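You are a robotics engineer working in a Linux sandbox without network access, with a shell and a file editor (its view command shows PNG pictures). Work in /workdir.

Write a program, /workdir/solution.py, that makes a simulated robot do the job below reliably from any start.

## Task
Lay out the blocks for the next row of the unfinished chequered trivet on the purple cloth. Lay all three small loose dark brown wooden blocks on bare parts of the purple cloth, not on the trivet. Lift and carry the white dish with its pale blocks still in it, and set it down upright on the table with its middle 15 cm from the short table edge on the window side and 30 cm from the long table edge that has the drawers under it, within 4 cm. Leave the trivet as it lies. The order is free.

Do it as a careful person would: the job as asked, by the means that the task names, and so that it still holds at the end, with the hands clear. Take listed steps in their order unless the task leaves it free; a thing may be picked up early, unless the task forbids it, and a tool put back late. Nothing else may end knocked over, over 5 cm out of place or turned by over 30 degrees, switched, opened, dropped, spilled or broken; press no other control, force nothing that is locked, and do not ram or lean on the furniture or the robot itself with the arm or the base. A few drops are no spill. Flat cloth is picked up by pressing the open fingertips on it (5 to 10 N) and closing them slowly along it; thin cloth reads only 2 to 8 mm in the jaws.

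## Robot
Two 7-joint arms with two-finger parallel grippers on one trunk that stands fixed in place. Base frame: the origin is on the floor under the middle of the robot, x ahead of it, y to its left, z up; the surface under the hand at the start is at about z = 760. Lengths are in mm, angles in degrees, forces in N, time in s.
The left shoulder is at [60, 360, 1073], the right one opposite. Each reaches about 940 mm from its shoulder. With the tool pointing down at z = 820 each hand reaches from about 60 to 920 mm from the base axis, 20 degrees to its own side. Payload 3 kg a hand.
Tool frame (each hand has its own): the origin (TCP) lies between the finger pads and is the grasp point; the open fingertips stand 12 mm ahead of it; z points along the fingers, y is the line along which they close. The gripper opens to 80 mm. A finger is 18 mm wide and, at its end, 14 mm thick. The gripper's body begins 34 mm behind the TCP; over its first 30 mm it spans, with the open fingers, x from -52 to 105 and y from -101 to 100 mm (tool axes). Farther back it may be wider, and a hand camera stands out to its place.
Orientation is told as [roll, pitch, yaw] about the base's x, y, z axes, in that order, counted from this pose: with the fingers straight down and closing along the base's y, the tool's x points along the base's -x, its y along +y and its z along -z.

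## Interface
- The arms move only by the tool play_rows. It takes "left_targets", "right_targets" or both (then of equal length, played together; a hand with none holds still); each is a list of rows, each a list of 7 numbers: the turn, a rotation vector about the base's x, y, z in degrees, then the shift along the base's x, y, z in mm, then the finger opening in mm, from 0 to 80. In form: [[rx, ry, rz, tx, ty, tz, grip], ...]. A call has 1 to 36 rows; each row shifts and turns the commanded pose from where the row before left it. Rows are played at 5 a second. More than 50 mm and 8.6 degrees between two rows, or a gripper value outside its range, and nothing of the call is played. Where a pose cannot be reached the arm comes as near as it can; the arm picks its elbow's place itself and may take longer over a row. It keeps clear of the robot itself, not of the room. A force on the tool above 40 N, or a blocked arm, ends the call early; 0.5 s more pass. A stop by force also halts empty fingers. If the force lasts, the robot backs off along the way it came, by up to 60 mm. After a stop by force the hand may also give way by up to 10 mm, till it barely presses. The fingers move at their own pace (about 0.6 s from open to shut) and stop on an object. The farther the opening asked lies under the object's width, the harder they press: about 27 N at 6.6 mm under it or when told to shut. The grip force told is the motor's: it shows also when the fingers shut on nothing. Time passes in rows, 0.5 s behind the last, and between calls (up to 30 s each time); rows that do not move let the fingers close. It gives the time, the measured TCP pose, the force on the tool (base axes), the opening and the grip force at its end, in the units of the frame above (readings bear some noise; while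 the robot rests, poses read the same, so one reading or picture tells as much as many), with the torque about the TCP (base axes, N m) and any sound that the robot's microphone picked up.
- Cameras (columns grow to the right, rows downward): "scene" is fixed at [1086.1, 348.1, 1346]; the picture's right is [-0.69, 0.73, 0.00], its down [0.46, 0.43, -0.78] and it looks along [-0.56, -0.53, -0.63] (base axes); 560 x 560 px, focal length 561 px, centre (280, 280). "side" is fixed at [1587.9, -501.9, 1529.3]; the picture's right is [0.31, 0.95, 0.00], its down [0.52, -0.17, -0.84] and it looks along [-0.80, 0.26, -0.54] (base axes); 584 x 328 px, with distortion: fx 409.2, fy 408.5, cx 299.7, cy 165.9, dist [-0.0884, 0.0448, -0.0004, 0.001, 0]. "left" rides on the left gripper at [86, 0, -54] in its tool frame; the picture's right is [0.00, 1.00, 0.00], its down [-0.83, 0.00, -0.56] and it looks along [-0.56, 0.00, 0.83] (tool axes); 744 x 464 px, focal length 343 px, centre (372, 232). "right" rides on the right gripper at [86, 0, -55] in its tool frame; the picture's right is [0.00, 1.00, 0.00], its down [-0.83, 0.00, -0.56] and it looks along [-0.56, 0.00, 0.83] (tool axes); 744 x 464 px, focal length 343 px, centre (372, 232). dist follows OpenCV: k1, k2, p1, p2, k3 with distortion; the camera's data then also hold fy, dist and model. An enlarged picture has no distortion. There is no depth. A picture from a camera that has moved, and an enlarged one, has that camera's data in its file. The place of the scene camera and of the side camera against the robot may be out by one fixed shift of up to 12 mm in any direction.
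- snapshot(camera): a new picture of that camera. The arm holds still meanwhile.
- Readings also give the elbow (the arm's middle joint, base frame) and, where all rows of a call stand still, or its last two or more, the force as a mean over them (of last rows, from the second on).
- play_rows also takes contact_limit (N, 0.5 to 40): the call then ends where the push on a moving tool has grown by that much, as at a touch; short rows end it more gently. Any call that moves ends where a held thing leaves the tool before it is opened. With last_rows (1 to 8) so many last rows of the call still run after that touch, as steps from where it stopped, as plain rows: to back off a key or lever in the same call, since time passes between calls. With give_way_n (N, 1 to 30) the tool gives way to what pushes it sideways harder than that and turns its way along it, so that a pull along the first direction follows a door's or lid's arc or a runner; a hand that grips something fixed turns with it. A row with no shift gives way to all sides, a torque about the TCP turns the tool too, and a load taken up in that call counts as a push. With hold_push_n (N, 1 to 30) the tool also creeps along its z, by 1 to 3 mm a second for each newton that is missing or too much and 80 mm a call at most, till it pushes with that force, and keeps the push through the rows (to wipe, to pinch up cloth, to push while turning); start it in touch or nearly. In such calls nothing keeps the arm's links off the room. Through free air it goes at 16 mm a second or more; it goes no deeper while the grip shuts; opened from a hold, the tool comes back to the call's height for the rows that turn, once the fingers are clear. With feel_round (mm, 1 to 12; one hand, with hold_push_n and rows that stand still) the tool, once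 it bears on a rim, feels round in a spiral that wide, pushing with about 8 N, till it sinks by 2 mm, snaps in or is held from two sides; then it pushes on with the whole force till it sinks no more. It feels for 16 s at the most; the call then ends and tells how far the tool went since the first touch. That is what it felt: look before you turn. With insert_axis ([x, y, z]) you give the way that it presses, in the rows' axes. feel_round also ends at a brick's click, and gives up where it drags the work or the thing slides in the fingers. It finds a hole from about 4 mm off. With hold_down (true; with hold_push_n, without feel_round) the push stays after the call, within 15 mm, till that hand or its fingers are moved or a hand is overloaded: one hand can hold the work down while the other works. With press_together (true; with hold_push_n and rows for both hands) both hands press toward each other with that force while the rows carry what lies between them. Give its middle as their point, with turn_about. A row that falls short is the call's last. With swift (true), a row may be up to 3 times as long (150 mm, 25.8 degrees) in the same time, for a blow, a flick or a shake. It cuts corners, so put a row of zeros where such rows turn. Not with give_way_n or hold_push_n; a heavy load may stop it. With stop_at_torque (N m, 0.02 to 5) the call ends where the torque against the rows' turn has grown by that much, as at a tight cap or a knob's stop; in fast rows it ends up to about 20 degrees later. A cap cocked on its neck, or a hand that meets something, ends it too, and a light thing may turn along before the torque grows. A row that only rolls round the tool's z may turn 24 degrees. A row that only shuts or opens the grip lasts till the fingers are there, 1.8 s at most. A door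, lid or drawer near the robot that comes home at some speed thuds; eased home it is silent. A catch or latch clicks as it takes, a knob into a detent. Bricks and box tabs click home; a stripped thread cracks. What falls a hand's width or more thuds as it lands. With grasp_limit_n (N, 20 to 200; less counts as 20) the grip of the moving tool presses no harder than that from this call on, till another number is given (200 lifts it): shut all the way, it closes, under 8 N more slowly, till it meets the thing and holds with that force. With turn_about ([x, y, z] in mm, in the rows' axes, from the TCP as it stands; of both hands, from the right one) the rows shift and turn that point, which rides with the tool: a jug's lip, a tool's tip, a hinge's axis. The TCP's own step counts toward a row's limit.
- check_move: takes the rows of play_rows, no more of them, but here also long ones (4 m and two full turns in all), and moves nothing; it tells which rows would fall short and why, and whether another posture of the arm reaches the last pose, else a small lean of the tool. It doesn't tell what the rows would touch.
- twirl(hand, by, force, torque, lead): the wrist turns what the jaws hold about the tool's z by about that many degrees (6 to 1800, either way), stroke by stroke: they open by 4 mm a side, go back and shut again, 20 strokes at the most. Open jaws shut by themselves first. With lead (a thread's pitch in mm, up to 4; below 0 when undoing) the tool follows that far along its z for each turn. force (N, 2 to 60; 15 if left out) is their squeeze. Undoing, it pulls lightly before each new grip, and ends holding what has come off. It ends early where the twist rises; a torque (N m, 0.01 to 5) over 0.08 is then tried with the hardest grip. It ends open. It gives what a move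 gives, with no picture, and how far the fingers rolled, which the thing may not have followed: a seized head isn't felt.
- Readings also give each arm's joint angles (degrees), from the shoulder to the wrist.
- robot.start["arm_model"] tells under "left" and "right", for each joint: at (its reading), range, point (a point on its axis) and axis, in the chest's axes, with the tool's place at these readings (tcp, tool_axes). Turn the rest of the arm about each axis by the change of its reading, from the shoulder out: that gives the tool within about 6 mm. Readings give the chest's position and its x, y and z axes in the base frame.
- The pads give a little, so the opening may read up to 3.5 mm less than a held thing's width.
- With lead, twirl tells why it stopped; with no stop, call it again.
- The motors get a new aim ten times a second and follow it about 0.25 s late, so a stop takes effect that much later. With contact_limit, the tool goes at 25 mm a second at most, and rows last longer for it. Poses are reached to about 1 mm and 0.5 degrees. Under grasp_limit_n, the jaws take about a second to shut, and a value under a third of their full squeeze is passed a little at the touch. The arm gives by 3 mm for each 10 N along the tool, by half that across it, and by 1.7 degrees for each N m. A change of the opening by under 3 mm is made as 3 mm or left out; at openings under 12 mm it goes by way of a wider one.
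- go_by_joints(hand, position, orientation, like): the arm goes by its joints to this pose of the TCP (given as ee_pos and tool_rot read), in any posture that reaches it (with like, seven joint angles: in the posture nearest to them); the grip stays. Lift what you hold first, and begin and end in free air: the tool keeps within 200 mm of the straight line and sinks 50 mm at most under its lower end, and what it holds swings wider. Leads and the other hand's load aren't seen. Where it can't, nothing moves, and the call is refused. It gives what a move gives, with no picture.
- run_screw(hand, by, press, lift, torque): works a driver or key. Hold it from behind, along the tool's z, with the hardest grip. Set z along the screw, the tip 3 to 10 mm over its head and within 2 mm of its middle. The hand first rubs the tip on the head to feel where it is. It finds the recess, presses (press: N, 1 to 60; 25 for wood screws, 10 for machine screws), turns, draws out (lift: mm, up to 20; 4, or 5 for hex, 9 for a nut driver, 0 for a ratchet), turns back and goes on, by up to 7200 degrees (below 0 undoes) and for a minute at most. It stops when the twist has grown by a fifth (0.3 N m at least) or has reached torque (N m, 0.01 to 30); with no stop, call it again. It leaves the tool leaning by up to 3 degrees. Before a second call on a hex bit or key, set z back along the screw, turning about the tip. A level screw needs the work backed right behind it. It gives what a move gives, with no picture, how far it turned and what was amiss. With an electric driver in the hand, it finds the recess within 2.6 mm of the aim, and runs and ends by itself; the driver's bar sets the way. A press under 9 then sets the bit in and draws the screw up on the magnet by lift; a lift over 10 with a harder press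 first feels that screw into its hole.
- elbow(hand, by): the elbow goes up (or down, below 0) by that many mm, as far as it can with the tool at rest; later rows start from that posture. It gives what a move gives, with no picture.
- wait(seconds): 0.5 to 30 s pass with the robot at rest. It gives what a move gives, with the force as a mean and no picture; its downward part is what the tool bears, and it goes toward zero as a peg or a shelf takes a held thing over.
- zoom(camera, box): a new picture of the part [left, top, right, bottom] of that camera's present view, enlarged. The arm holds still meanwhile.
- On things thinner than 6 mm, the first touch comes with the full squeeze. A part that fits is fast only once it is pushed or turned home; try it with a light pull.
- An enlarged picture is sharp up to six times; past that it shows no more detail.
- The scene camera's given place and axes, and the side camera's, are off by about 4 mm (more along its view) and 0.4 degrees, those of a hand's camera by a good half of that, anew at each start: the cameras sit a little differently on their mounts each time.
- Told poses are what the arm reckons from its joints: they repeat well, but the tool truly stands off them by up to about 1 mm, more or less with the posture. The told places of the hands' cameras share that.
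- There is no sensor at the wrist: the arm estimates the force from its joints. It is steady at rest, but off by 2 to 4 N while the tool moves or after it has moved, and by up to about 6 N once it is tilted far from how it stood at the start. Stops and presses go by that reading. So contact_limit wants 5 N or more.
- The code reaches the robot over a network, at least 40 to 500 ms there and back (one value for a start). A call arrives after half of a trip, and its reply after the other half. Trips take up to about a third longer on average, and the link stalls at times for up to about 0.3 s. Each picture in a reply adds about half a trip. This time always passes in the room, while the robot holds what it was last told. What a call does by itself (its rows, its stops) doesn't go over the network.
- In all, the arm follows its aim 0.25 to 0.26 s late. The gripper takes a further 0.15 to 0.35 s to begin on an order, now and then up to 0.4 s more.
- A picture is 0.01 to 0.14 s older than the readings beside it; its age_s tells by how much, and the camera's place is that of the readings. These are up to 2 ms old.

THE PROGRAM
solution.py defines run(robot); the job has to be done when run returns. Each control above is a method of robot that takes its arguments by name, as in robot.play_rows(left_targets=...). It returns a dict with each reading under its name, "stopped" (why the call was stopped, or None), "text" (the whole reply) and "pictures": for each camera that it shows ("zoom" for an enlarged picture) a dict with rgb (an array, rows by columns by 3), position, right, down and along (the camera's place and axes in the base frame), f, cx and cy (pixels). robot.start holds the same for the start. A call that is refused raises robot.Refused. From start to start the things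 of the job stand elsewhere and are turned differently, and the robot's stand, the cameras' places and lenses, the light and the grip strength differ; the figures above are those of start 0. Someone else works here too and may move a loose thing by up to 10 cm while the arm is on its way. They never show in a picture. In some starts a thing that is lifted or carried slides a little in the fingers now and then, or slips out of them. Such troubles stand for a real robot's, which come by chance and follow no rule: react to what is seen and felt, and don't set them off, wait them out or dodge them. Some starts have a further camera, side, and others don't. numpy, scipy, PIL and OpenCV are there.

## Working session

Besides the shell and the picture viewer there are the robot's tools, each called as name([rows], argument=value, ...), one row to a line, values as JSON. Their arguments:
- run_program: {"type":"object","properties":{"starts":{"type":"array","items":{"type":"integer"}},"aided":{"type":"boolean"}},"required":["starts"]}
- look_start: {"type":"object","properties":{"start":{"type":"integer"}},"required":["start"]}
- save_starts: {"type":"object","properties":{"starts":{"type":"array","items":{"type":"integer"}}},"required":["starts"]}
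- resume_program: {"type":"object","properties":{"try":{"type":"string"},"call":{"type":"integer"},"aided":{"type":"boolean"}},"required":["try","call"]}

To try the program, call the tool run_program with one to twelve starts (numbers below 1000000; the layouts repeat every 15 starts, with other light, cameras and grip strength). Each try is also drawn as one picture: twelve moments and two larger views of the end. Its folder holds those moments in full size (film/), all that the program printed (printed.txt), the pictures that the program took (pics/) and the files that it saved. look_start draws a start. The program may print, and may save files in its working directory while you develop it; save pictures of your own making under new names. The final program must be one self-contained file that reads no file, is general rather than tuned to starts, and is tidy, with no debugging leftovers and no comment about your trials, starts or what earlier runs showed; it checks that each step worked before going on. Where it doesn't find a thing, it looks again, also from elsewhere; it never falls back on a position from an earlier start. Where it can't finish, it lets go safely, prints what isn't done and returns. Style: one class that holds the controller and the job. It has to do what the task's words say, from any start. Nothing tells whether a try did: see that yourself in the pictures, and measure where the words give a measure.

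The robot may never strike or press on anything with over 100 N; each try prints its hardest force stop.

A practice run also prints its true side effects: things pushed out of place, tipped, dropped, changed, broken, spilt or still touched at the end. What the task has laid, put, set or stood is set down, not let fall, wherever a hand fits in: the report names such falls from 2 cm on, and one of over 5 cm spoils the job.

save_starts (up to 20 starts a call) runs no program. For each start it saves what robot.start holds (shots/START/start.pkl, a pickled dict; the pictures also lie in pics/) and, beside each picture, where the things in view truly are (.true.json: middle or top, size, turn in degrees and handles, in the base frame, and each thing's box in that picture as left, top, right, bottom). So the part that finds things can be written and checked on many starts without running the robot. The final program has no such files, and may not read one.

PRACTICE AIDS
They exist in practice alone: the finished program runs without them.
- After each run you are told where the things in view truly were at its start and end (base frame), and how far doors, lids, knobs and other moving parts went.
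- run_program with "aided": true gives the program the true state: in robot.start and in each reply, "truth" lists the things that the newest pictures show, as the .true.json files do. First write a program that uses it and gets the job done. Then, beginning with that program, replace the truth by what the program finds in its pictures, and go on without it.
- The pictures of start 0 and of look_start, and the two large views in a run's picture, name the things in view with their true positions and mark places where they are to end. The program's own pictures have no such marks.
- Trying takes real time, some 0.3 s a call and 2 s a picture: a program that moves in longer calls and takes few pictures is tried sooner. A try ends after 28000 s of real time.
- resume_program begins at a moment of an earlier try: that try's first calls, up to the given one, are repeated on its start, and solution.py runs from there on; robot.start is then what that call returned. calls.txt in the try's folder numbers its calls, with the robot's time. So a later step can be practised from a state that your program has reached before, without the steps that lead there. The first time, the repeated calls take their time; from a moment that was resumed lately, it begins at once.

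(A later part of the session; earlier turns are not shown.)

View /workdir/v/a.png

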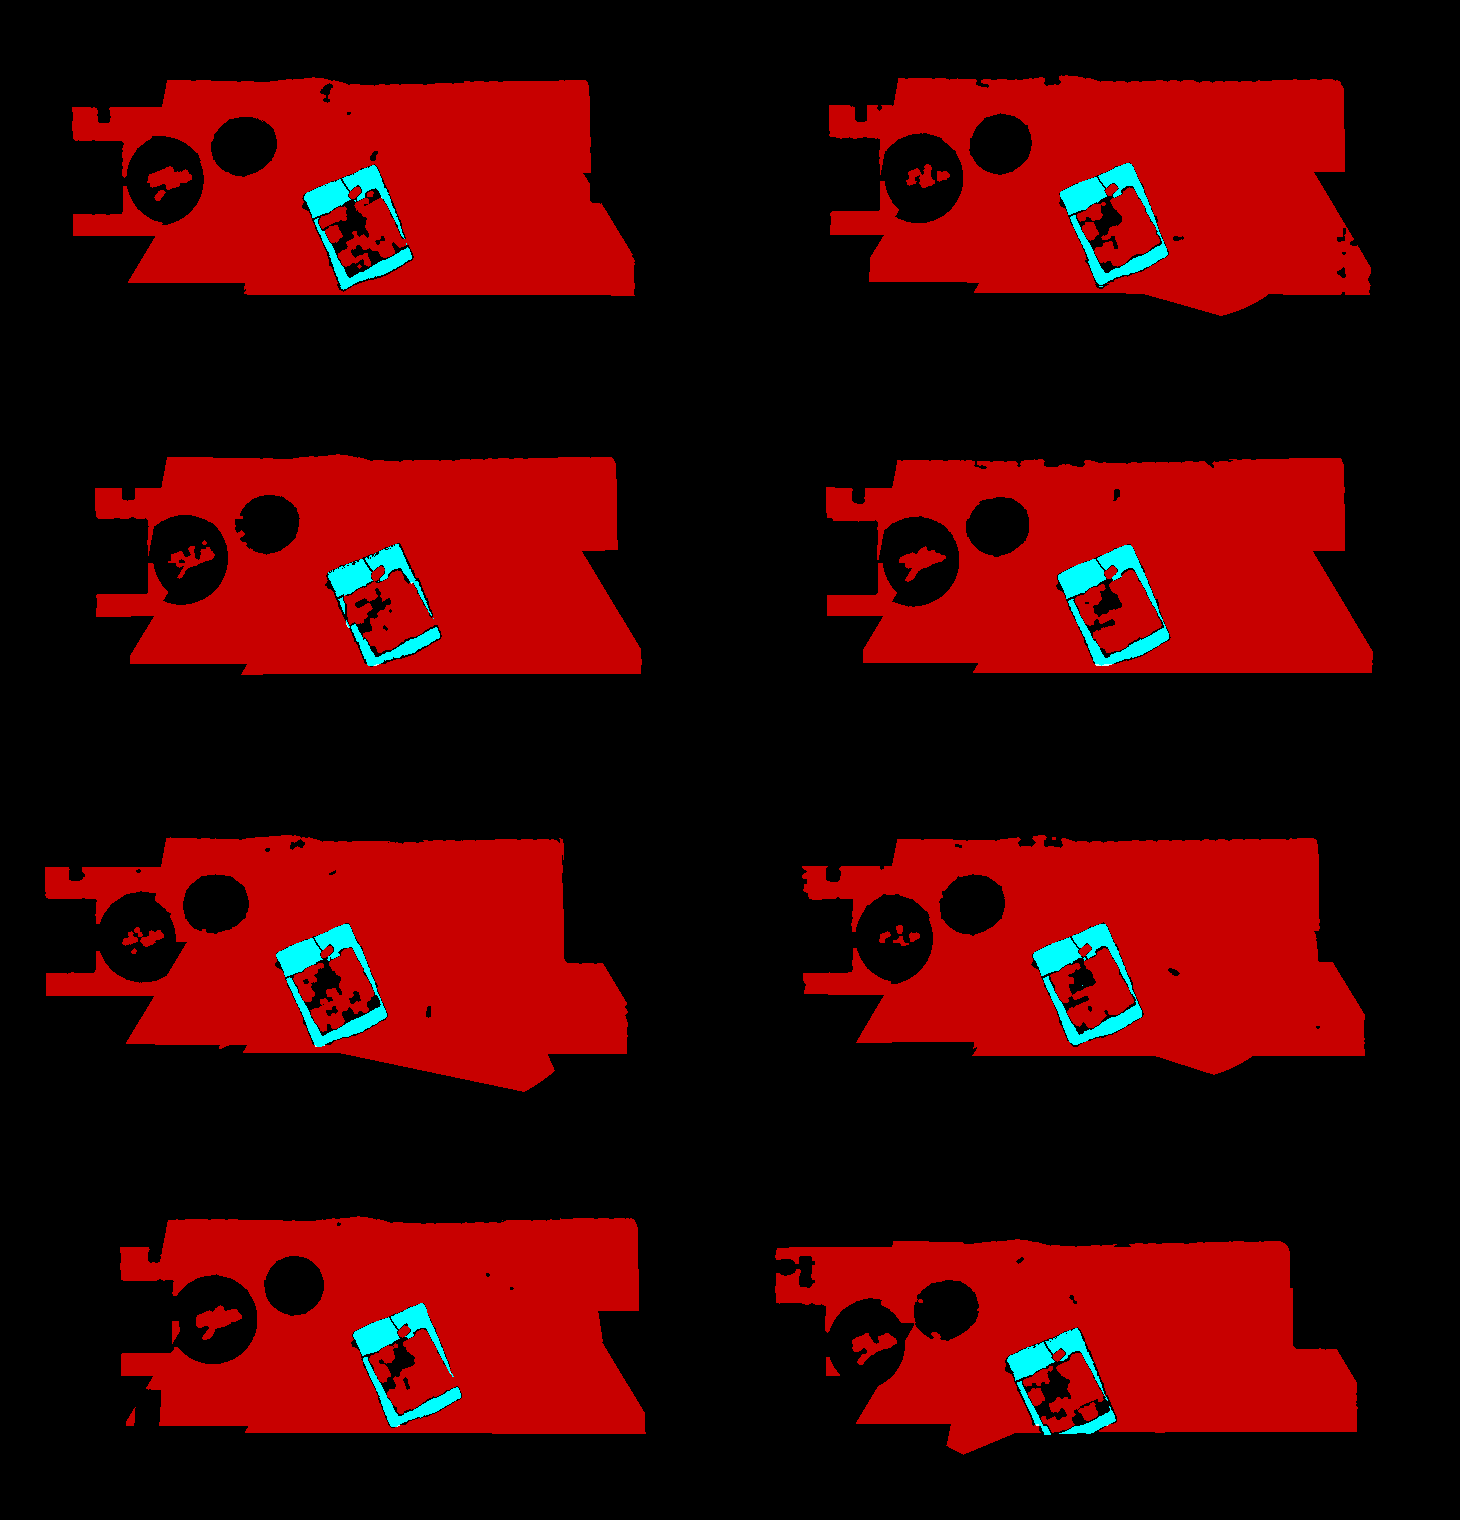

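```bash
cd /workdir; ls; wc -l job.py; cat job.py
```

```text
base.py
data.py
job.py
mont.py
off.py
pics
prep.py
runs
shots
solution.py
start0
summ.py
t1.py
t2.py
t3.py
t4.py
t5.py
t6.py
v
vis.py
924 job.py
"""Lay the three dark blocks on the purple cloth, then carry the white dish to its place.

A pose is [x, y, z, roll, pitch, yaw] in the base frame, with the yaw not wrapped. Pictures of
the hand cameras are turned into plan views of the table, whose rows run along x and whose
columns run along y.
"""
import itertools
from collections import namedtuple

import cv2
import numpy as np
from scipy.optimize import least_squares
from scipy.spatial.transform import Rotation

HANDS = ("left", "right")
SIDE = {"left": 1, "right": -1}

# The robot.
SHOULDER = np.array([60.0, 360.0, 1073.0])
TOOL_LENGTH, WRIST_OFFSET = 207.0, 88.0
EASY_STRETCH, FULL_STRETCH = 704.0, 716.0       # from the shoulder to the wrist
YAW_RANGE = (-192.0, 100.0)                     # of the left hand, from the line of its arm
TOOL_DOWN = np.diag([-1.0, 1.0, -1.0])
CAMERA_AT = np.array([86.0, 0.0, -54.0])
SIGHT_LINE = np.array([-0.43, 0.0, 0.903])      # middle of the view that the fingers leave free
FINGER_ROW = 318                                # picture row at which the fingers begin
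FINGER_WIDTH, FINGER_THICKNESS, FINGER_TIP = 18.0, 14.0, 12.0
TOUCH = 7.0

# The things.
TABLE_Z = 760.0
CLOTH_THICKNESS = 2.7
BLOCK_COUNT = 3
BLOCK_LENGTH, BLOCK_WIDTH, BLOCK_HEIGHT = 25.0, 13.0, 8.0
DISH_RADIUS, DISH_HEIGHT = 81.5, 25.0
DISH_FROM_SHORT_EDGE, DISH_FROM_LONG_EDGE = 150.0, 300.0

# The handling.
BLOCK_LIFT, RELEASE_PLAY = 18.0, 3.5
DISH_LIFT, DISH_TOLERANCE = 38.0, 22.0
RIM_LEAN, WALL_LEAN = 22.0, 36.0                # of the tool: at the table, and under way

# The map of the table, one cell a millimetre.
MAP_ORIGIN = np.array([400.0, -760.0])
MAP_SHAPE = (760, 1460)

Block = namedtuple("Block", "xy angle contrast")
Grasp = namedtuple("Grasp", "hand pose opening width cost")
View = namedtuple("View", "picture rgb seen mat cloth")


class TrivetJob:
    """The controller of both arms and the job that it does."""

    def __init__(self, robot):
        self.robot = robot
        self.state = robot.start
        self.aim = {hand: self.measured(hand) for hand in HANDS}
        self.opening = {hand: 80.0 for hand in HANDS}
        self.mount_error = {hand: np.zeros(6) for hand in HANDS}
        self.active = None
        self.plain = np.zeros(MAP_SHAPE, bool)      # bare mat, as last seen
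        self.purple = np.zeros(MAP_SHAPE, bool)     # bare cloth, as last seen
        self.outline = np.zeros(MAP_SHAPE, bool)    # the whole cloth
        self.trivet = np.zeros(MAP_SHAPE, bool)
        self.blocks = []
        self.dish = None
        self.corner = self.inward = None

    # ------------------------------------------------------------------ geometry

    @staticmethod
    def turn(pose):
        return Rotation.from_euler("xyz", pose[3:], degrees=True)

    def tool_axes(self, pose):
        return self.turn(pose).as_matrix() @ TOOL_DOWN

    @staticmethod
    def heading(angle):
        return np.array([np.cos(np.radians(angle)), np.sin(np.radians(angle))])

    @staticmethod
    def shoulder(hand):
        return SHOULDER * [1, SIDE[hand], 1]

    def bearing(self, hand, point):
        dx, dy = point[:2] - self.shoulder(hand)[:2]
        return np.degrees(np.arctan2(dy, dx))

    @staticmethod
    def raised(pose, height):
        return pose + [0, 0, height, 0, 0, 0]

    def drawn_back(self, pose, distance):
        return pose - np.r_[distance * self.tool_axes(pose)[:, 2], 0, 0, 0]

    def stretch(self, hand, pose):
        """How far the wrist has to be from the shoulder for this pose."""
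        axis = self.tool_axes(pose)[:, 2]
        span = pose[:3] - TOOL_LENGTH * axis - self.shoulder(hand)
        along = span @ axis
        return np.hypot(along, np.linalg.norm(span - along * axis) - WRIST_OFFSET)

    def yaws(self, hand, point, yaw, period=360):
        """The equivalents of a yaw that the wrist allows at this point."""
        options = yaw + period * np.arange(-720 // period, 720 // period + 1)
        twist = SIDE[hand] * (options - self.bearing(hand, point))
        return options[(twist >= YAW_RANGE[0]) & (twist <= YAW_RANGE[1])]

    def within_reach(self, hand, pose):
        """The pose, drawn toward the shoulder if the arm is too short for it."""
        pose = pose.copy()
        while (excess := self.stretch(hand, pose) - FULL_STRETCH) > 0:
            pose[:2] -= (excess + 0.1) * self.heading(self.bearing(hand, pose))
        return pose

    def rectangle(self, xy, angle, length, width, across=0.0):
        """Points that cover a rectangle lying along the angle, shifted across it."""
        u, v = np.meshgrid(np.linspace(-length, length, 5) / 2,
                           np.linspace(-width, width, 4) / 2 + across)
        return (np.asarray(xy)[..., None, :] + u.reshape(-1, 1) * self.heading(angle)
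                + v.reshape(-1, 1) * self.heading(angle + 90))

    def fingertips(self, xy, yaw, opening):
        offset = (opening + FINGER_THICKNESS) / 2
        return np.concatenate([self.rectangle(xy, yaw, FINGER_WIDTH, FINGER_THICKNESS, across)
                               for across in (-offset, offset)], axis=-2)

    def gap_to_block(self, points, xy, angle):
        """The distance of each point from a block's outline."""
        offset = points - xy
        return np.hypot(np.maximum(abs(offset @ self.heading(angle)) - BLOCK_LENGTH / 2, 0),
                        np.maximum(abs(offset @ self.heading(angle + 90)) - BLOCK_WIDTH / 2, 0))

    # ------------------------------------------------------------------ motion

    def measured(self, hand):
        pose = np.r_[self.state[hand + "_ee_pos"], self.state[hand + "_tool_rot"]]
        rough_yaw = self.bearing(hand, pose) + SIDE[hand] * self.state[hand + "_joint angles"][6]
        pose[5] += 360 * round((rough_yaw - pose[5]) / 360)
        return pose

    def width(self, hand):
        return self.state[hand + "_width"]

    def holding(self, hand):
        return self.opening[hand] == 0 and self.width(hand) > 2

    def move(self, hand, *poses, pace=35.0, **options):
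        """Go straight from pose to pose, by pace mm a row. True if the last one was reached."""
        path = [self.aim[hand]]
        for pose in poses:
            start, span = path[-1], pose - path[-1]
            size = np.linalg.norm(span[:3]) + 5.5 * np.linalg.norm(span[3:])
            shares = np.linspace(0, 1, int(size / pace) + 2)[1:]
            path += [self.within_reach(hand, start + share * span) for share in shares]
        rows = [[*(self.turn(b) * self.turn(a).inv()).as_rotvec(degrees=True).tolist(),
                 *(b - a)[:3].tolist(), self.opening[hand]] for a, b in zip(path, path[1:])]
        for first in range(0, len(rows), 36):
            self.state = self.robot.play_rows(**{hand + "_targets": rows[first:first + 36]},
                                              **options)
            if self.state["stopped"]:
                break
        miss = self.measured(hand) - path[-1]
        arrived = not self.state["stopped"] and abs(miss[:3]).max() < 3 and abs(miss[3:]).max() < 2
        self.aim[hand] = path[-1] if arrived else self.measured(hand)
        return arrived

    def grip(self, hand, opening):
        self.opening[hand] = float(opening)
        self.state = self.robot.play_rows(**{hand + "_targets": [[0] * 6 + [float(opening)]]})

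    def travel(self, hand, pose):
        """Take an empty hand to a pose over everything on the table, the other out of its way."""
        if self.active != hand:
            for other in HANDS:
                if other != hand:
                    self.park(other)
            self.active = hand
        start = self.aim[hand]
        far = np.linalg.norm((pose - start)[:2]) > 120 or abs(pose - start)[3:].max() > 60
        height = TABLE_Z + (110 if far else 60)
        ends = [self.raised(end, height - end[2]) for end in (start, pose) if end[2] < height]
        return self.move(hand, *ends, pose) or self.move(hand, pose)

    def park(self, hand):
        rest = np.array([430.0, SIDE[hand] * 520.0, TABLE_Z + 240, 0, 0, 0])
        start = self.aim[hand]
        if abs(start - rest).max() > 5:
            self.move(hand, self.raised(start, max(TABLE_Z + 150 - start[2], 0)), rest)
        if self.active == hand:
            self.active = None

    def lower(self, hand, pose, pace=3.0):
        """Go gently to a pose, stopping at a touch. Returns how much higher the tool stayed."""
        self.move(hand, pose, pace=pace, contact_limit=TOUCH)
        return self.aim[hand][2] - pose[2]

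    # ------------------------------------------------------------------ pictures

    @staticmethod
    def camera(picture, error):
        """The place of a camera and the matrix that takes a direction to its pixel."""
        axes = np.array([picture["right"], picture["down"], picture["along"]], float).T
        place = picture["position"] + axes @ error[:3]
        axes = axes @ Rotation.from_rotvec(error[3:], degrees=True).as_matrix()
        lens = np.array([[picture["f"], 0, picture["cx"] - 0.5],
                         [0, picture["f"], picture["cy"] - 0.5], [0, 0, 1]])
        return place, lens @ axes.T

    def homography(self, picture, z, error=None):
        """The matrix that takes (x, y, 1) at the height z to a pixel."""
        place, matrix = self.camera(picture, picture["error"] if error is None else error)
        return matrix @ np.array([[1, 0, -place[0]], [0, 1, -place[1]], [0, 0, z - place[2]]])

    @staticmethod
    def apply(matrix, points):
        mapped = points @ matrix[:, :2].T + matrix[:, 2]
        return mapped[..., :2] / mapped[..., 2:]

    def plan_view(self, picture, z, origin=MAP_ORIGIN, shape=MAP_SHAPE, cell=1.0):
        """The picture as seen from straight above at the height z, and where it shows well."""
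        cells = np.array([[0, cell, origin[0]], [cell, 0, origin[1]], [0, 0, 1]])
        matrix = self.homography(picture, z) @ cells
        usable = np.zeros(picture["rgb"].shape[:2], np.uint8)
        usable[2:FINGER_ROW, 2:-2] = 255
        rgb, seen = (cv2.warpPerspective(image, matrix, shape[::-1],
                                         flags=cv2.INTER_LINEAR | cv2.WARP_INVERSE_MAP)
                     for image in (np.ascontiguousarray(picture["rgb"]), usable))
        x, y = np.ogrid[:shape[0], :shape[1]]
        place = picture["position"]
        aside = np.hypot(origin[0] + cell * x - place[0], origin[1] + cell * y - place[1])
        return rgb.astype(np.float32), (seen == 255) & (aside < 2.0 * (place[2] - z))

    @staticmethod
    def at(grid, points):
        """The values of a map at points of the table."""
        cells = np.rint(np.asarray(points) - MAP_ORIGIN).astype(int)
        cells = np.clip(cells, 0, np.array(MAP_SHAPE) - 1)
        return grid[cells[..., 0], cells[..., 1]]

    @staticmethod
    def points_of(mask):
        return np.argwhere(mask) + MAP_ORIGIN

    @staticmethod
    def morph(mask, operation, size):
        disc = cv2.getStructuringElement(cv2.MORPH_ELLIPSE, (size, size))
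        return cv2.morphologyEx(mask.astype(np.uint8), operation, disc) > 0

    @staticmethod
    def room_in(mask):
        """For each cell, how far it is from the nearest one outside the mask."""
        return cv2.distanceTransform(mask.astype(np.uint8), cv2.DIST_L2, 5)

    @staticmethod
    def patches(mask, least=1):
        """The connected parts of a mask with at least so many cells, the largest first."""
        count, labels, stats, _ = cv2.connectedComponentsWithStats(mask.astype(np.uint8))
        areas = stats[:, cv2.CC_STAT_AREA]
        return [labels == i for i in sorted(range(1, count), key=lambda i: -areas[i])
                if areas[i] >= least]

    @staticmethod
    def colours(rgb):
        """Logarithm of the chroma, hue angle and logarithm of red over blue."""
        red, green, blue = np.moveaxis(rgb, -1, 0)
        a, b = red - (green + blue) / 2, 0.866 * (green - blue)
        return np.log(np.hypot(a, b) + 2), np.arctan2(b, a), np.log((red + 3) / (blue + 3))

    @staticmethod
    def is_purple(rgb):
        red, green, blue = np.moveaxis(rgb, -1, 0)
        purple = (blue - green > 0.22 * red + 2) & (red > 1.3 * green) & (red > blue)
        return purple & (red > 0.42 * np.median(red[purple])) if purple.any() else purple

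    def is_mat(self, rgb):
        """Cells of the red-brown mat, with its grooves and cords."""
        smooth = cv2.medianBlur(rgb.astype(np.uint8), 7).astype(np.float32)
        _, hue, redness = self.colours(smooth)
        likely = (redness > 0.6) & (hue > -0.1) & (hue < 0.42)
        if not likely.any():
            return likely
        mat = (abs(hue - np.median(hue[likely])) < 0.2) & (redness > 0.6 * np.median(redness[likely]))
        return self.morph(self.morph(mat, cv2.MORPH_CLOSE, 7), cv2.MORPH_OPEN, 9)

    def look(self, hand):
        """Take a picture and bring the maps and the list of blocks up to date."""
        picture = dict(self.robot.snapshot(camera=hand)["pictures"][hand],
                       error=self.mount_error[hand])
        rgb, seen = self.plan_view(picture, TABLE_Z + CLOTH_THICKNESS)
        cloth = self.is_purple(cv2.GaussianBlur(rgb, (0, 0), 0.6)) & seen
        view = View(picture, rgb, seen, self.is_mat(rgb) & seen & ~cloth, cloth)
        inner = self.room_in(seen)
        self.plain[inner > 4] = view.mat[inner > 4]
        self.purple[seen] = cloth[seen]
        found = self.find_blocks(view)
        self.blocks = found + [old for old in self.blocks if self.at(inner, old.xy) < 25
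                               and all(np.linalg.norm(old.xy - new.xy) > 12 for new in found)]
        return view

    def view_pose(self, hand, xy, distance, yaws=None):
        """The handiest pose from which the camera looks steeply down on a point."""
        if yaws is None:
            yaws = self.bearing(hand, xy) - SIDE[hand] * np.array([0, 180])
        best, least = None, np.inf
        for yaw, pitch in itertools.product(yaws, range(-10, 41, 5)):
            pose = np.array([0.0, 0, 0, 0, pitch, yaw])
            pose[:3] = np.r_[xy, TABLE_Z] - self.tool_axes(pose) @ (CAMERA_AT + distance * SIGHT_LINE)
            cost = (abs(pitch - 25) + 0.2 * abs(yaw - self.aim[hand][5])
                    + 2 * max(self.stretch(hand, pose) - EASY_STRETCH, 0))
            if cost < least:
                best, least = pose, cost
        return self.within_reach(hand, best)

    def look_at(self, xy, distance, hand=None, yaws=None):
        hand = hand or self.nearer_hand(xy)
        self.travel(hand, self.view_pose(hand, np.asarray(xy, float), distance, yaws))
        return self.look(hand)

    def nearer_hand(self, xy):
        """The hand that is out already if the point is well within its reach, else the nearer."""
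        distance = {hand: np.linalg.norm(xy - self.shoulder(hand)[:2]) for hand in HANDS}
< truncated lines 347-647 >
... 15 * max(4 - gap, 0) + 10 * max(3 - self.at(clear, tips).min(), 0))
            for hand, pitch in itertools.product(HANDS, (0, -8, -15, -21, 8, 15, 25, 33, 39, 44)):
                if np.linalg.norm(xy - self.shoulder(hand)[:2]) > 900:
                    continue
                for yaw in self.yaws(hand, xy, angle, 180):
                    pose = np.r_[xy, self.touch_height(pitch), 0, pitch, yaw]
                    strain = self.stretch(hand, pose) - EASY_STRETCH
                    if strain < FULL_STRETCH - EASY_STRETCH - 1:
                        effort = abs(pitch) / 2 + 2 * max(strain, 0) + abs(yaw - self.bearing(hand, xy)) / 20
                        found.append(Grasp(hand, pose, opening, width, cost + effort))
        return sorted(found, key=lambda grasp: grasp.cost)

    def plan_transfer(self, block, spot):
        """A grasp and the pose to carry it to: on the spot, or else where the other hand gets at it."""
        direct = [(grasp.cost + abs(place[5] - grasp.pose[5]) / 20, grasp, place)
                  for grasp in self.grasps(block, awkward=False)
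                  for place in self.placings(grasp.hand, spot.xy, spot.angle, grasp.pose[4])]
        cost, grasp, place = min(direct, key=lambda plan: plan[0], default=(np.inf, None, None))
        if cost < 50:
            return grasp, place
        for first in self.grasps(block, awkward=True)[:10]:
            def placed(xy):
                return np.r_[xy, first.pose[2:5], first.pose[5] + self.bearing(first.hand, xy)
                             - self.bearing(first.hand, first.pose)]

            def handy(xy):
                return (np.linalg.norm(xy - self.shoulder("right")[:2]) < 750
                        and self.stretch(first.hand, placed(xy)) < EASY_STRETCH)

            xy = self.clear_place(block.xy, 55, handy)
            if xy is not None and first.cost + 15 < cost:
                return first, placed(xy)
        return grasp, place

    # ------------------------------------------------------------------ handling the blocks

    def pick_block(self, block, grasp):
        """Take the block and lift it. Returns the height at which it was gripped, or None."""
        hand, pose = grasp.hand, grasp.pose
        above = self.raised(pose, BLOCK_HEIGHT + 5)
        self.opening[hand] = grasp.opening
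        if not self.travel(hand, self.drawn_back(above, 45)):
            return None
        self.look(hand)
        if self.block_near(block.xy, 5) is None:
            return None
        self.move(hand, above, pace=15)
        if self.lower(hand, self.raised(pose, -4)) > 4 + CLOTH_THICKNESS + 1.5:
            self.move(hand, above)
            return None
        self.move(hand, self.raised(self.aim[hand], 1.3))
        self.grip(hand, 0)
        height = self.measured(hand)[2]
        if not BLOCK_HEIGHT - 3 < self.width(hand) < grasp.width + 2.5:
            self.grip(hand, grasp.opening)
            self.move(hand, self.raised(above, 20))
            return None
        self.move(hand, self.raised(self.aim[hand], BLOCK_LIFT), pace=10)
        return height

    def carry_block(self, hand, place):
        """Carry the block low and round the front of the trivet, to just over the place."""
        start = self.aim[hand]
        end = np.r_[place[:2], start[2], place[3:]]
        lane = self.points_of(self.trivet)[:, 0].min() - 45
        turning_in = np.r_[min(start[0], lane), start[1:]]
        turning_out = np.r_[min(end[0], lane), end[1:]]
        return self.move(hand, turning_in, turning_out, end, pace=22) and self.holding(hand)

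    def set_block_down(self, hand, pose):
        """Lower the block to the pose without pressing it on, let go and rise."""
        if self.holding(hand) and self.lower(hand, pose, pace=2.5) > 0.3:
            touched = self.aim[hand]
            self.move(hand, self.raised(touched, 5), self.raised(touched, 1.5), pace=2)
        self.grip(hand, max(self.width(hand) + 0.8, BLOCK_WIDTH) + 2 * RELEASE_PLAY)
        self.move(hand, self.raised(self.aim[hand], 35), pace=12)

    def transfer(self, block, spot):
        """Move a block onto the spot or toward it. Returns where it should be looked for now."""
        grasp, place = self.plan_transfer(block, spot)
        if grasp is None:
            print(f"The block at {block.xy.round()} is out of reach.")
            return None
        hand = grasp.hand
        height = self.pick_block(block, grasp)
        if height is None:
            return block.xy
        self.blocks = [other for other in self.blocks if np.linalg.norm(other.xy - block.xy) > 8]
        if not (self.holding(hand) and self.carry_block(hand, place)):
            print("The block did not arrive in the fingers.")
        here = self.aim[hand]
        rise = CLOTH_THICKNESS * (int(self.at(self.outline, here[:2])) - int(self.at(self.outline, block.xy)))
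        self.set_block_down(hand, np.r_[here[:2], height + rise + 0.8, here[3:]])
        return here[:2]

    def lay_blocks(self):
        """Go on until the cloth shows all the blocks. True if it does."""
        searches, tried, last = 0, [], None
        for _ in range(30):
            view = self.look_at_cloth()
            missing = BLOCK_COUNT - len(self.laid_blocks())
            if missing <= 0:
                return True
            spot = self.choose_spot(view, missing)
            if spot is None:
                print("There is no room left on the cloth.")
                return False
            if last is not None and self.block_near(last, 30) is None:
                self.look_at(last, 260)
            last = None

            def failures(block):
                return sum(np.linalg.norm(block.xy - xy) < 10 for xy in tried)

            def candidates():
                return [block for block in self.loose_blocks() if failures(block) < 4]

            if not candidates():
                searches += 1
                if searches > 5:
                    return False
                self.survey(searches, until=candidates)
                continue
            block = min(candidates(), key=lambda block: (
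                failures(block), np.linalg.norm(block.xy - self.shoulder("right")[:2])))
            tried.append(block.xy)
            self.look_at(block.xy, 175)
            block = self.block_near(block.xy, 12)
            if block is None:
                last = tried[-1]
            elif not self.is_laid(block):
                last = self.transfer(block, spot)
        return False

    # ------------------------------------------------------------------ the dish

    def find_dish(self, view):
        """The middle of the dish: a white disc of its size with a darker outside."""
        rgb, seen = self.plan_view(view.picture, TABLE_Z + DISH_HEIGHT - 0.5)
        white = cv2.GaussianBlur(np.log(rgb.min(axis=2) + 15), (0, 0), 0.8)
        pale = (rgb.min(axis=2) > 0.6 * rgb.max(axis=2)) & (rgb.min(axis=2) > 50)
        signed = np.where(seen, np.where(pale, 1, -1), 0).astype(np.float32)
        distance = np.hypot(*np.mgrid[-95:96, -95:96]) - DISH_RADIUS
        inside, outside = (distance > -22) & (distance < -3), (distance > 3) & (distance < 12)
        fit = cv2.filter2D(signed, -1, np.float32(inside / inside.sum() - outside / outside.sum()))
        if fit.max() < 0.9:
            return None
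        centre = np.unravel_index(fit.argmax(), MAP_SHAPE) + MAP_ORIGIN
        rays = self.heading(np.arange(0, 360, 3)).T
        radii = np.arange(DISH_RADIUS - 12, DISH_RADIUS + 12)
        samples = centre + rays[:, None] * radii[:, None]
        profile = self.at(white, samples)
        fall = profile[:, :-3] - profile[:, 3:]
        good = self.at(seen, samples).all(axis=1) & (fall.max(axis=1) > 0.3)
        rim = (centre + rays * (radii[fall.argmax(axis=1)] + 1.5)[:, None])[good]
        if len(rim) < 45:
            return None
        circle = least_squares(lambda c: np.linalg.norm(rim - c[:2], axis=1) - c[2],
                               np.r_[centre, DISH_RADIUS], loss="cauchy")
        round_enough = np.median(abs(circle.fun)) < 2.5 and abs(circle.x[2] - DISH_RADIUS) < 9
        return circle.x[:2] if round_enough else None

    def note_dish(self, view):
        centre = self.find_dish(view)
        if centre is not None:
            self.dish = centre
        return centre is not None

    def locate_dish(self):
        """Look at the dish from close by, searching for it if it is not where it was."""
        for attempt in range(4):
            if self.dish is not None:
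                last = self.dish
                if any(self.note_dish(self.look_at(last, distance, "right")) for distance in (290, 380)):
                    return np.linalg.norm(self.dish - last) < 25 or self.note_dish(
                        self.look_at(self.dish, 290, "right"))
            self.dish = None
            self.survey(attempt + 1, until=lambda: self.dish is not None)
        return False

    def rim_pose(self, centre, facing, side, yaw):
        """The pose that pinches the rim, pointing toward the dish's middle along facing."""
        return np.r_[centre - (DISH_RADIUS - 2.5) * self.heading(facing),
                     TABLE_Z + DISH_HEIGHT - 3.2, -side * RIM_LEAN, 0, yaw]

    def hand_room(self, clear, centre, facing, side):
        """How far the outer finger, the low end of the gripper and its camera stay from things."""
        def part(out, length, width, across=0.0):
            return self.rectangle(centre - out * self.heading(facing), facing, length, width, across)

        room = [self.at(clear, part(*size)).min()
                for size in ((107, 10, 18), (160, 70, 40), (100, 44, 40, -side * 92))]
        return min(room[0] + 10, 25) + min(room[1], 25) + min(room[2], 25)

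    def plan_dish(self, goal):
        """The poses that grip the dish here and at the goal, with the most room round the hand."""
        off_table = (np.indices(MAP_SHAPE).T + MAP_ORIGIN - self.corner).T
        off_table = np.tensordot(self.inward[0], off_table, 1) < 20
        plans = []
        maps = []
        for centre in (self.dish, goal):
            own = np.hypot(*(np.indices(MAP_SHAPE).T + MAP_ORIGIN - centre).T) < DISH_RADIUS + 16
            maps.append(self.room_in(self.morph(self.plain | off_table | own, cv2.MORPH_CLOSE, 11)))
        for hand, facing, side in itertools.product(HANDS, range(-180, 180, 10), (1, -1)):
            for yaw, swing in itertools.product(self.yaws(hand, self.dish, facing + 90 * side),
                                                (0, 12, -12, 24, -24, 40, -40, 60, -60, 90, -90)):
                start = self.rim_pose(self.dish, facing, side, yaw)
                end = self.rim_pose(goal, facing + swing, side, yaw + swing)
                if (max(self.stretch(hand, pose) for pose in (start, end)) < EASY_STRETCH + 4
                        and np.isclose(self.yaws(hand, end, end[5]), end[5]).any()):
                    room = (2 * self.hand_room(maps[0], self.dish, facing, side)
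                            + self.hand_room(maps[1], goal, facing + swing, side))
                    askew = abs((facing - self.bearing(hand, self.dish) + 180) % 360 - 180)
                    cost = abs(swing) / 3 + 10 * (abs(swing) > 25) + askew / 10 - room
                    plans.append((cost, hand, start, end))
        return min(plans, key=lambda plan: plan[0])[1:] if plans else None

    def levelled(self, pose, height):
        """The pose over a rim pose in which the dish hangs level."""
        return np.r_[pose[:2], pose[2] + height, np.sign(pose[3]) * WALL_LEAN, pose[4:]]

    def pick_dish(self, hand, pose):
        """Pinch the rim and lift the dish level. True if it hangs in the fingers."""
        planned = self.dish
        self.opening[hand] = 22.0
        if not self.travel(hand, self.drawn_back(pose, 70)):
            return False
        if self.note_dish(self.look(hand)) and np.linalg.norm(self.dish - planned) > 5:
            return False
        self.move(hand, self.drawn_back(pose, 25), pace=15)
        if self.lower(hand, pose) < 3:
            self.grip(hand, 0)
            if self.holding(hand) and self.width(hand) < 12:
                self.move(hand, self.levelled(pose, 12), pace=10)
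                self.move(hand, self.levelled(pose, DISH_LIFT), pace=6)
                return self.holding(hand)
        self.release_dish(hand)
        return False

    def set_dish_down(self, hand, pose):
        """Lower the dish, straightening the tool for the last bit to keep its body off the table."""
        if self.holding(hand):
            self.lower(hand, self.levelled(pose, 12), pace=4)
            self.move(hand, self.raised(pose, 1), pace=8)
        self.release_dish(hand)

    def release_dish(self, hand):
        self.grip(hand, 20)
        self.move(hand, self.drawn_back(self.aim[hand], 45), pace=10)

    def move_dish(self):
        """Go on until the dish is seen at its place. True if it is."""
        goal = self.corner + np.linalg.solve(self.inward, [DISH_FROM_SHORT_EDGE, DISH_FROM_LONG_EDGE])
        for attempt in range(9):
            if not self.locate_dish():
                return False
            if np.linalg.norm(self.dish - goal) < DISH_TOLERANCE:
                return True
            plan = self.plan_dish(goal)
            if plan is None or attempt == 8:
                return False
            hand, start, end = plan
            if self.pick_dish(hand, start):
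                self.move(hand, self.levelled(end, DISH_LIFT), pace=16)
                here = self.aim[hand]
                self.dish = here[:2] + DISH_RADIUS * self.heading(here[5] + 90 * np.sign(here[3]))
                self.set_dish_down(hand, np.r_[here[:2], end[2:5], here[5]])
            elif self.opening[hand] == 0:
                self.release_dish(hand)
        return False

    # ------------------------------------------------------------------ the job

    def find(self, finder):
        """Run a finder, looking over the table again from elsewhere for as long as it fails."""
        for attempt in range(1, 4):
            if finder():
                return True
            self.survey(attempt)
        return finder()

    def run(self):
        self.survey()
        for hand in ("right", "left"):
            self.calibrate(hand)
        corner_found = self.find(self.find_corner)
        blocks_done = self.find(self.find_cloth) and self.lay_blocks()
        dish_done = corner_found and self.move_dish()
        for hand in HANDS:
            self.park(hand)
        if not blocks_done:
            print(f"Not done: only {len(self.laid_blocks())} dark blocks were seen on the cloth.")
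        if not dish_done:
            print("Not done: the dish was not seen at its place.")
        if blocks_done and dish_done:
            print("Done: the blocks lie on the cloth and the dish stands at its place.")


def run(robot):
    TrivetJob(robot).run()
```

```bash
cd /workdir; cat off.py; echo ------; cat t6.py; echo ------; cat data.py; echo -----; cat vis.py; ls runs
```

```text
from data import *
import job, pickle, time
class Fake:
    def __init__(s): s.start=pickle.load(open('shots/0/start.pkl','rb')); s.pic=None
    def snapshot(s,camera): return {'pictures':{camera:s.pic}}
def mk():
    f=Fake(); return f,job.TrivetJob(f)
------
from off import *
ims=[]
for s in range(1,9):
    f,J=mk(); V=views(f'runs/007_start{s}')
    out=[]
    for c in V:
        f.pic=c; t0=time.time(); J.blocks=[]; v=J.look(c['hand']); d=J.find_dish(v); dt=time.time()-t0
        inner=J.room_in(v.seen)
        cl=[t for t in V[0]['truth'] if 'cloth' in t['name']][0]
        T=[t for t in V[0]['truth'] if t['name']=='dark wooden block']
        for t in T:
            b=J.block_near(np.array(t['centre'][:2]),10)
            if b is None and J.at(inner,t['centre'][:2])>25: print(s,c['file'][-9:],'MISS',t['centre'])
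        for b in J.blocks:
            if min(np.linalg.norm(b.xy-t['centre'][:2]) for t in T)>10: print(s,c['file'][-9:],'FALSE',(b.xy-cl['centre'][:2]).round(),round(b.contrast,2))
        if d is not None: out.append((d-[t for t in V[0]['truth'] if 'dish' in t['name']][0]['centre'][:2]).round(1).tolist())
    print(s,'dish',out,'dt',round(dt,2))
    ims.append(np.dstack([J.plain*200,J.purple*255,J.purple*255]).astype(np.uint8)[::2,::2])
save('v/a.png',np.vstack([np.hstack(ims[i:i+2]) for i in (0,2,4,6)]))
------
import glob,json,os
from vis import *
def views(run):
    log=json.load(open(run+'/log.json'))
    fs=sorted(f[:-4] for f in glob.glob(run+'/pics/*.png') if '/000_' not in f)
    out=[]
    for (tag,h,truth),f in zip(log,fs):
        c=load(f); c['tag']=tag; c['hand']=h; c['truth']=truth; c['file']=f
        c['blocks']=[t for t in truth if t['name']=='dark wooden block']
        out.append(c)
    return out
-----
import json, numpy as np, cv2
def load(p):
    c=json.load(open(p+'.json'))
    for k in ('position','right','down','along'): c[k]=np.array(c[k])
    c['rgb']=cv2.imread(p+'.png')[:,:,::-1].copy()
    return c
def proj(c,P):
    d=np.asarray(P,float)-c['position']; z=d@c['along']
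    x=d@c['right']/z; y=d@c['down']/z
    if 'dist' in c:
        k1,k2,p1,p2,k3=c['dist']; r2=x*x+y*y; k=1+k1*r2+k2*r2*r2+k3*r2**3
        x,y=x*k+2*p1*x*y+p2*(r2+2*x*x), y*k+p1*(r2+2*y*y)+2*p2*x*y
    return np.stack([c['cx']+c['f']*x,c['cy']+c.get('fy',c['f'])*y],-1)
def back(c,uv,z):
    uv=np.asarray(uv,float)
    d=c['along']+((uv[...,:1]-c['cx'])/c['f'])*c['right']+((uv[...,1:]-c['cy'])/c['f'])*c['down']
    return c['position']+d*((z-c['position'][2])/d[...,2:])
def ortho(c,x0,x1,y0,y1,z,res):
    X,Y=np.meshgrid(np.arange(x0,x1,res),np.arange(y0,y1,res),indexing='ij')
    uv=(proj(c,np.stack([X,Y,np.full_like(X,z,dtype=float)],-1))-.5).astype(np.float32)
    return cv2.remap(c['rgb'],uv[...,0],uv[...,1],cv2.INTER_LINEAR)
def grid(im,x0,y0,res,step=50):
    im=im.copy()
    for x in np.arange(np.ceil(x0/step)*step,x0+im.shape[0]*res,step):
        r=int((x-x0)/res); cv2.line(im,(0,r),(im.shape[1],r),(0,255,255),1); cv2.putText(im,str(int(x)),(2,r-2),0,.4,(255,255,0))
    for y in np.arange(np.ceil(y0/step)*step,y0+im.shape[1]*res,step):
        r=int((y-y0)/res); cv2.line(im,(r,0),(r,im.shape[0]),(0,255,255),1); cv2.putText(im,str(int(y)),(r+2,12),0,.4,(255,255,0))
    return im
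def save(p,im): cv2.imwrite(p,np.ascontiguousarray(im[:,:,::-1]) if im.ndim==3 else im)
002_start8
003_start0
004_start0
005_start0
006_start0
007_start1
007_start2
007_start3
007_start4
007_start5
007_start6
007_start7
007_start8
```

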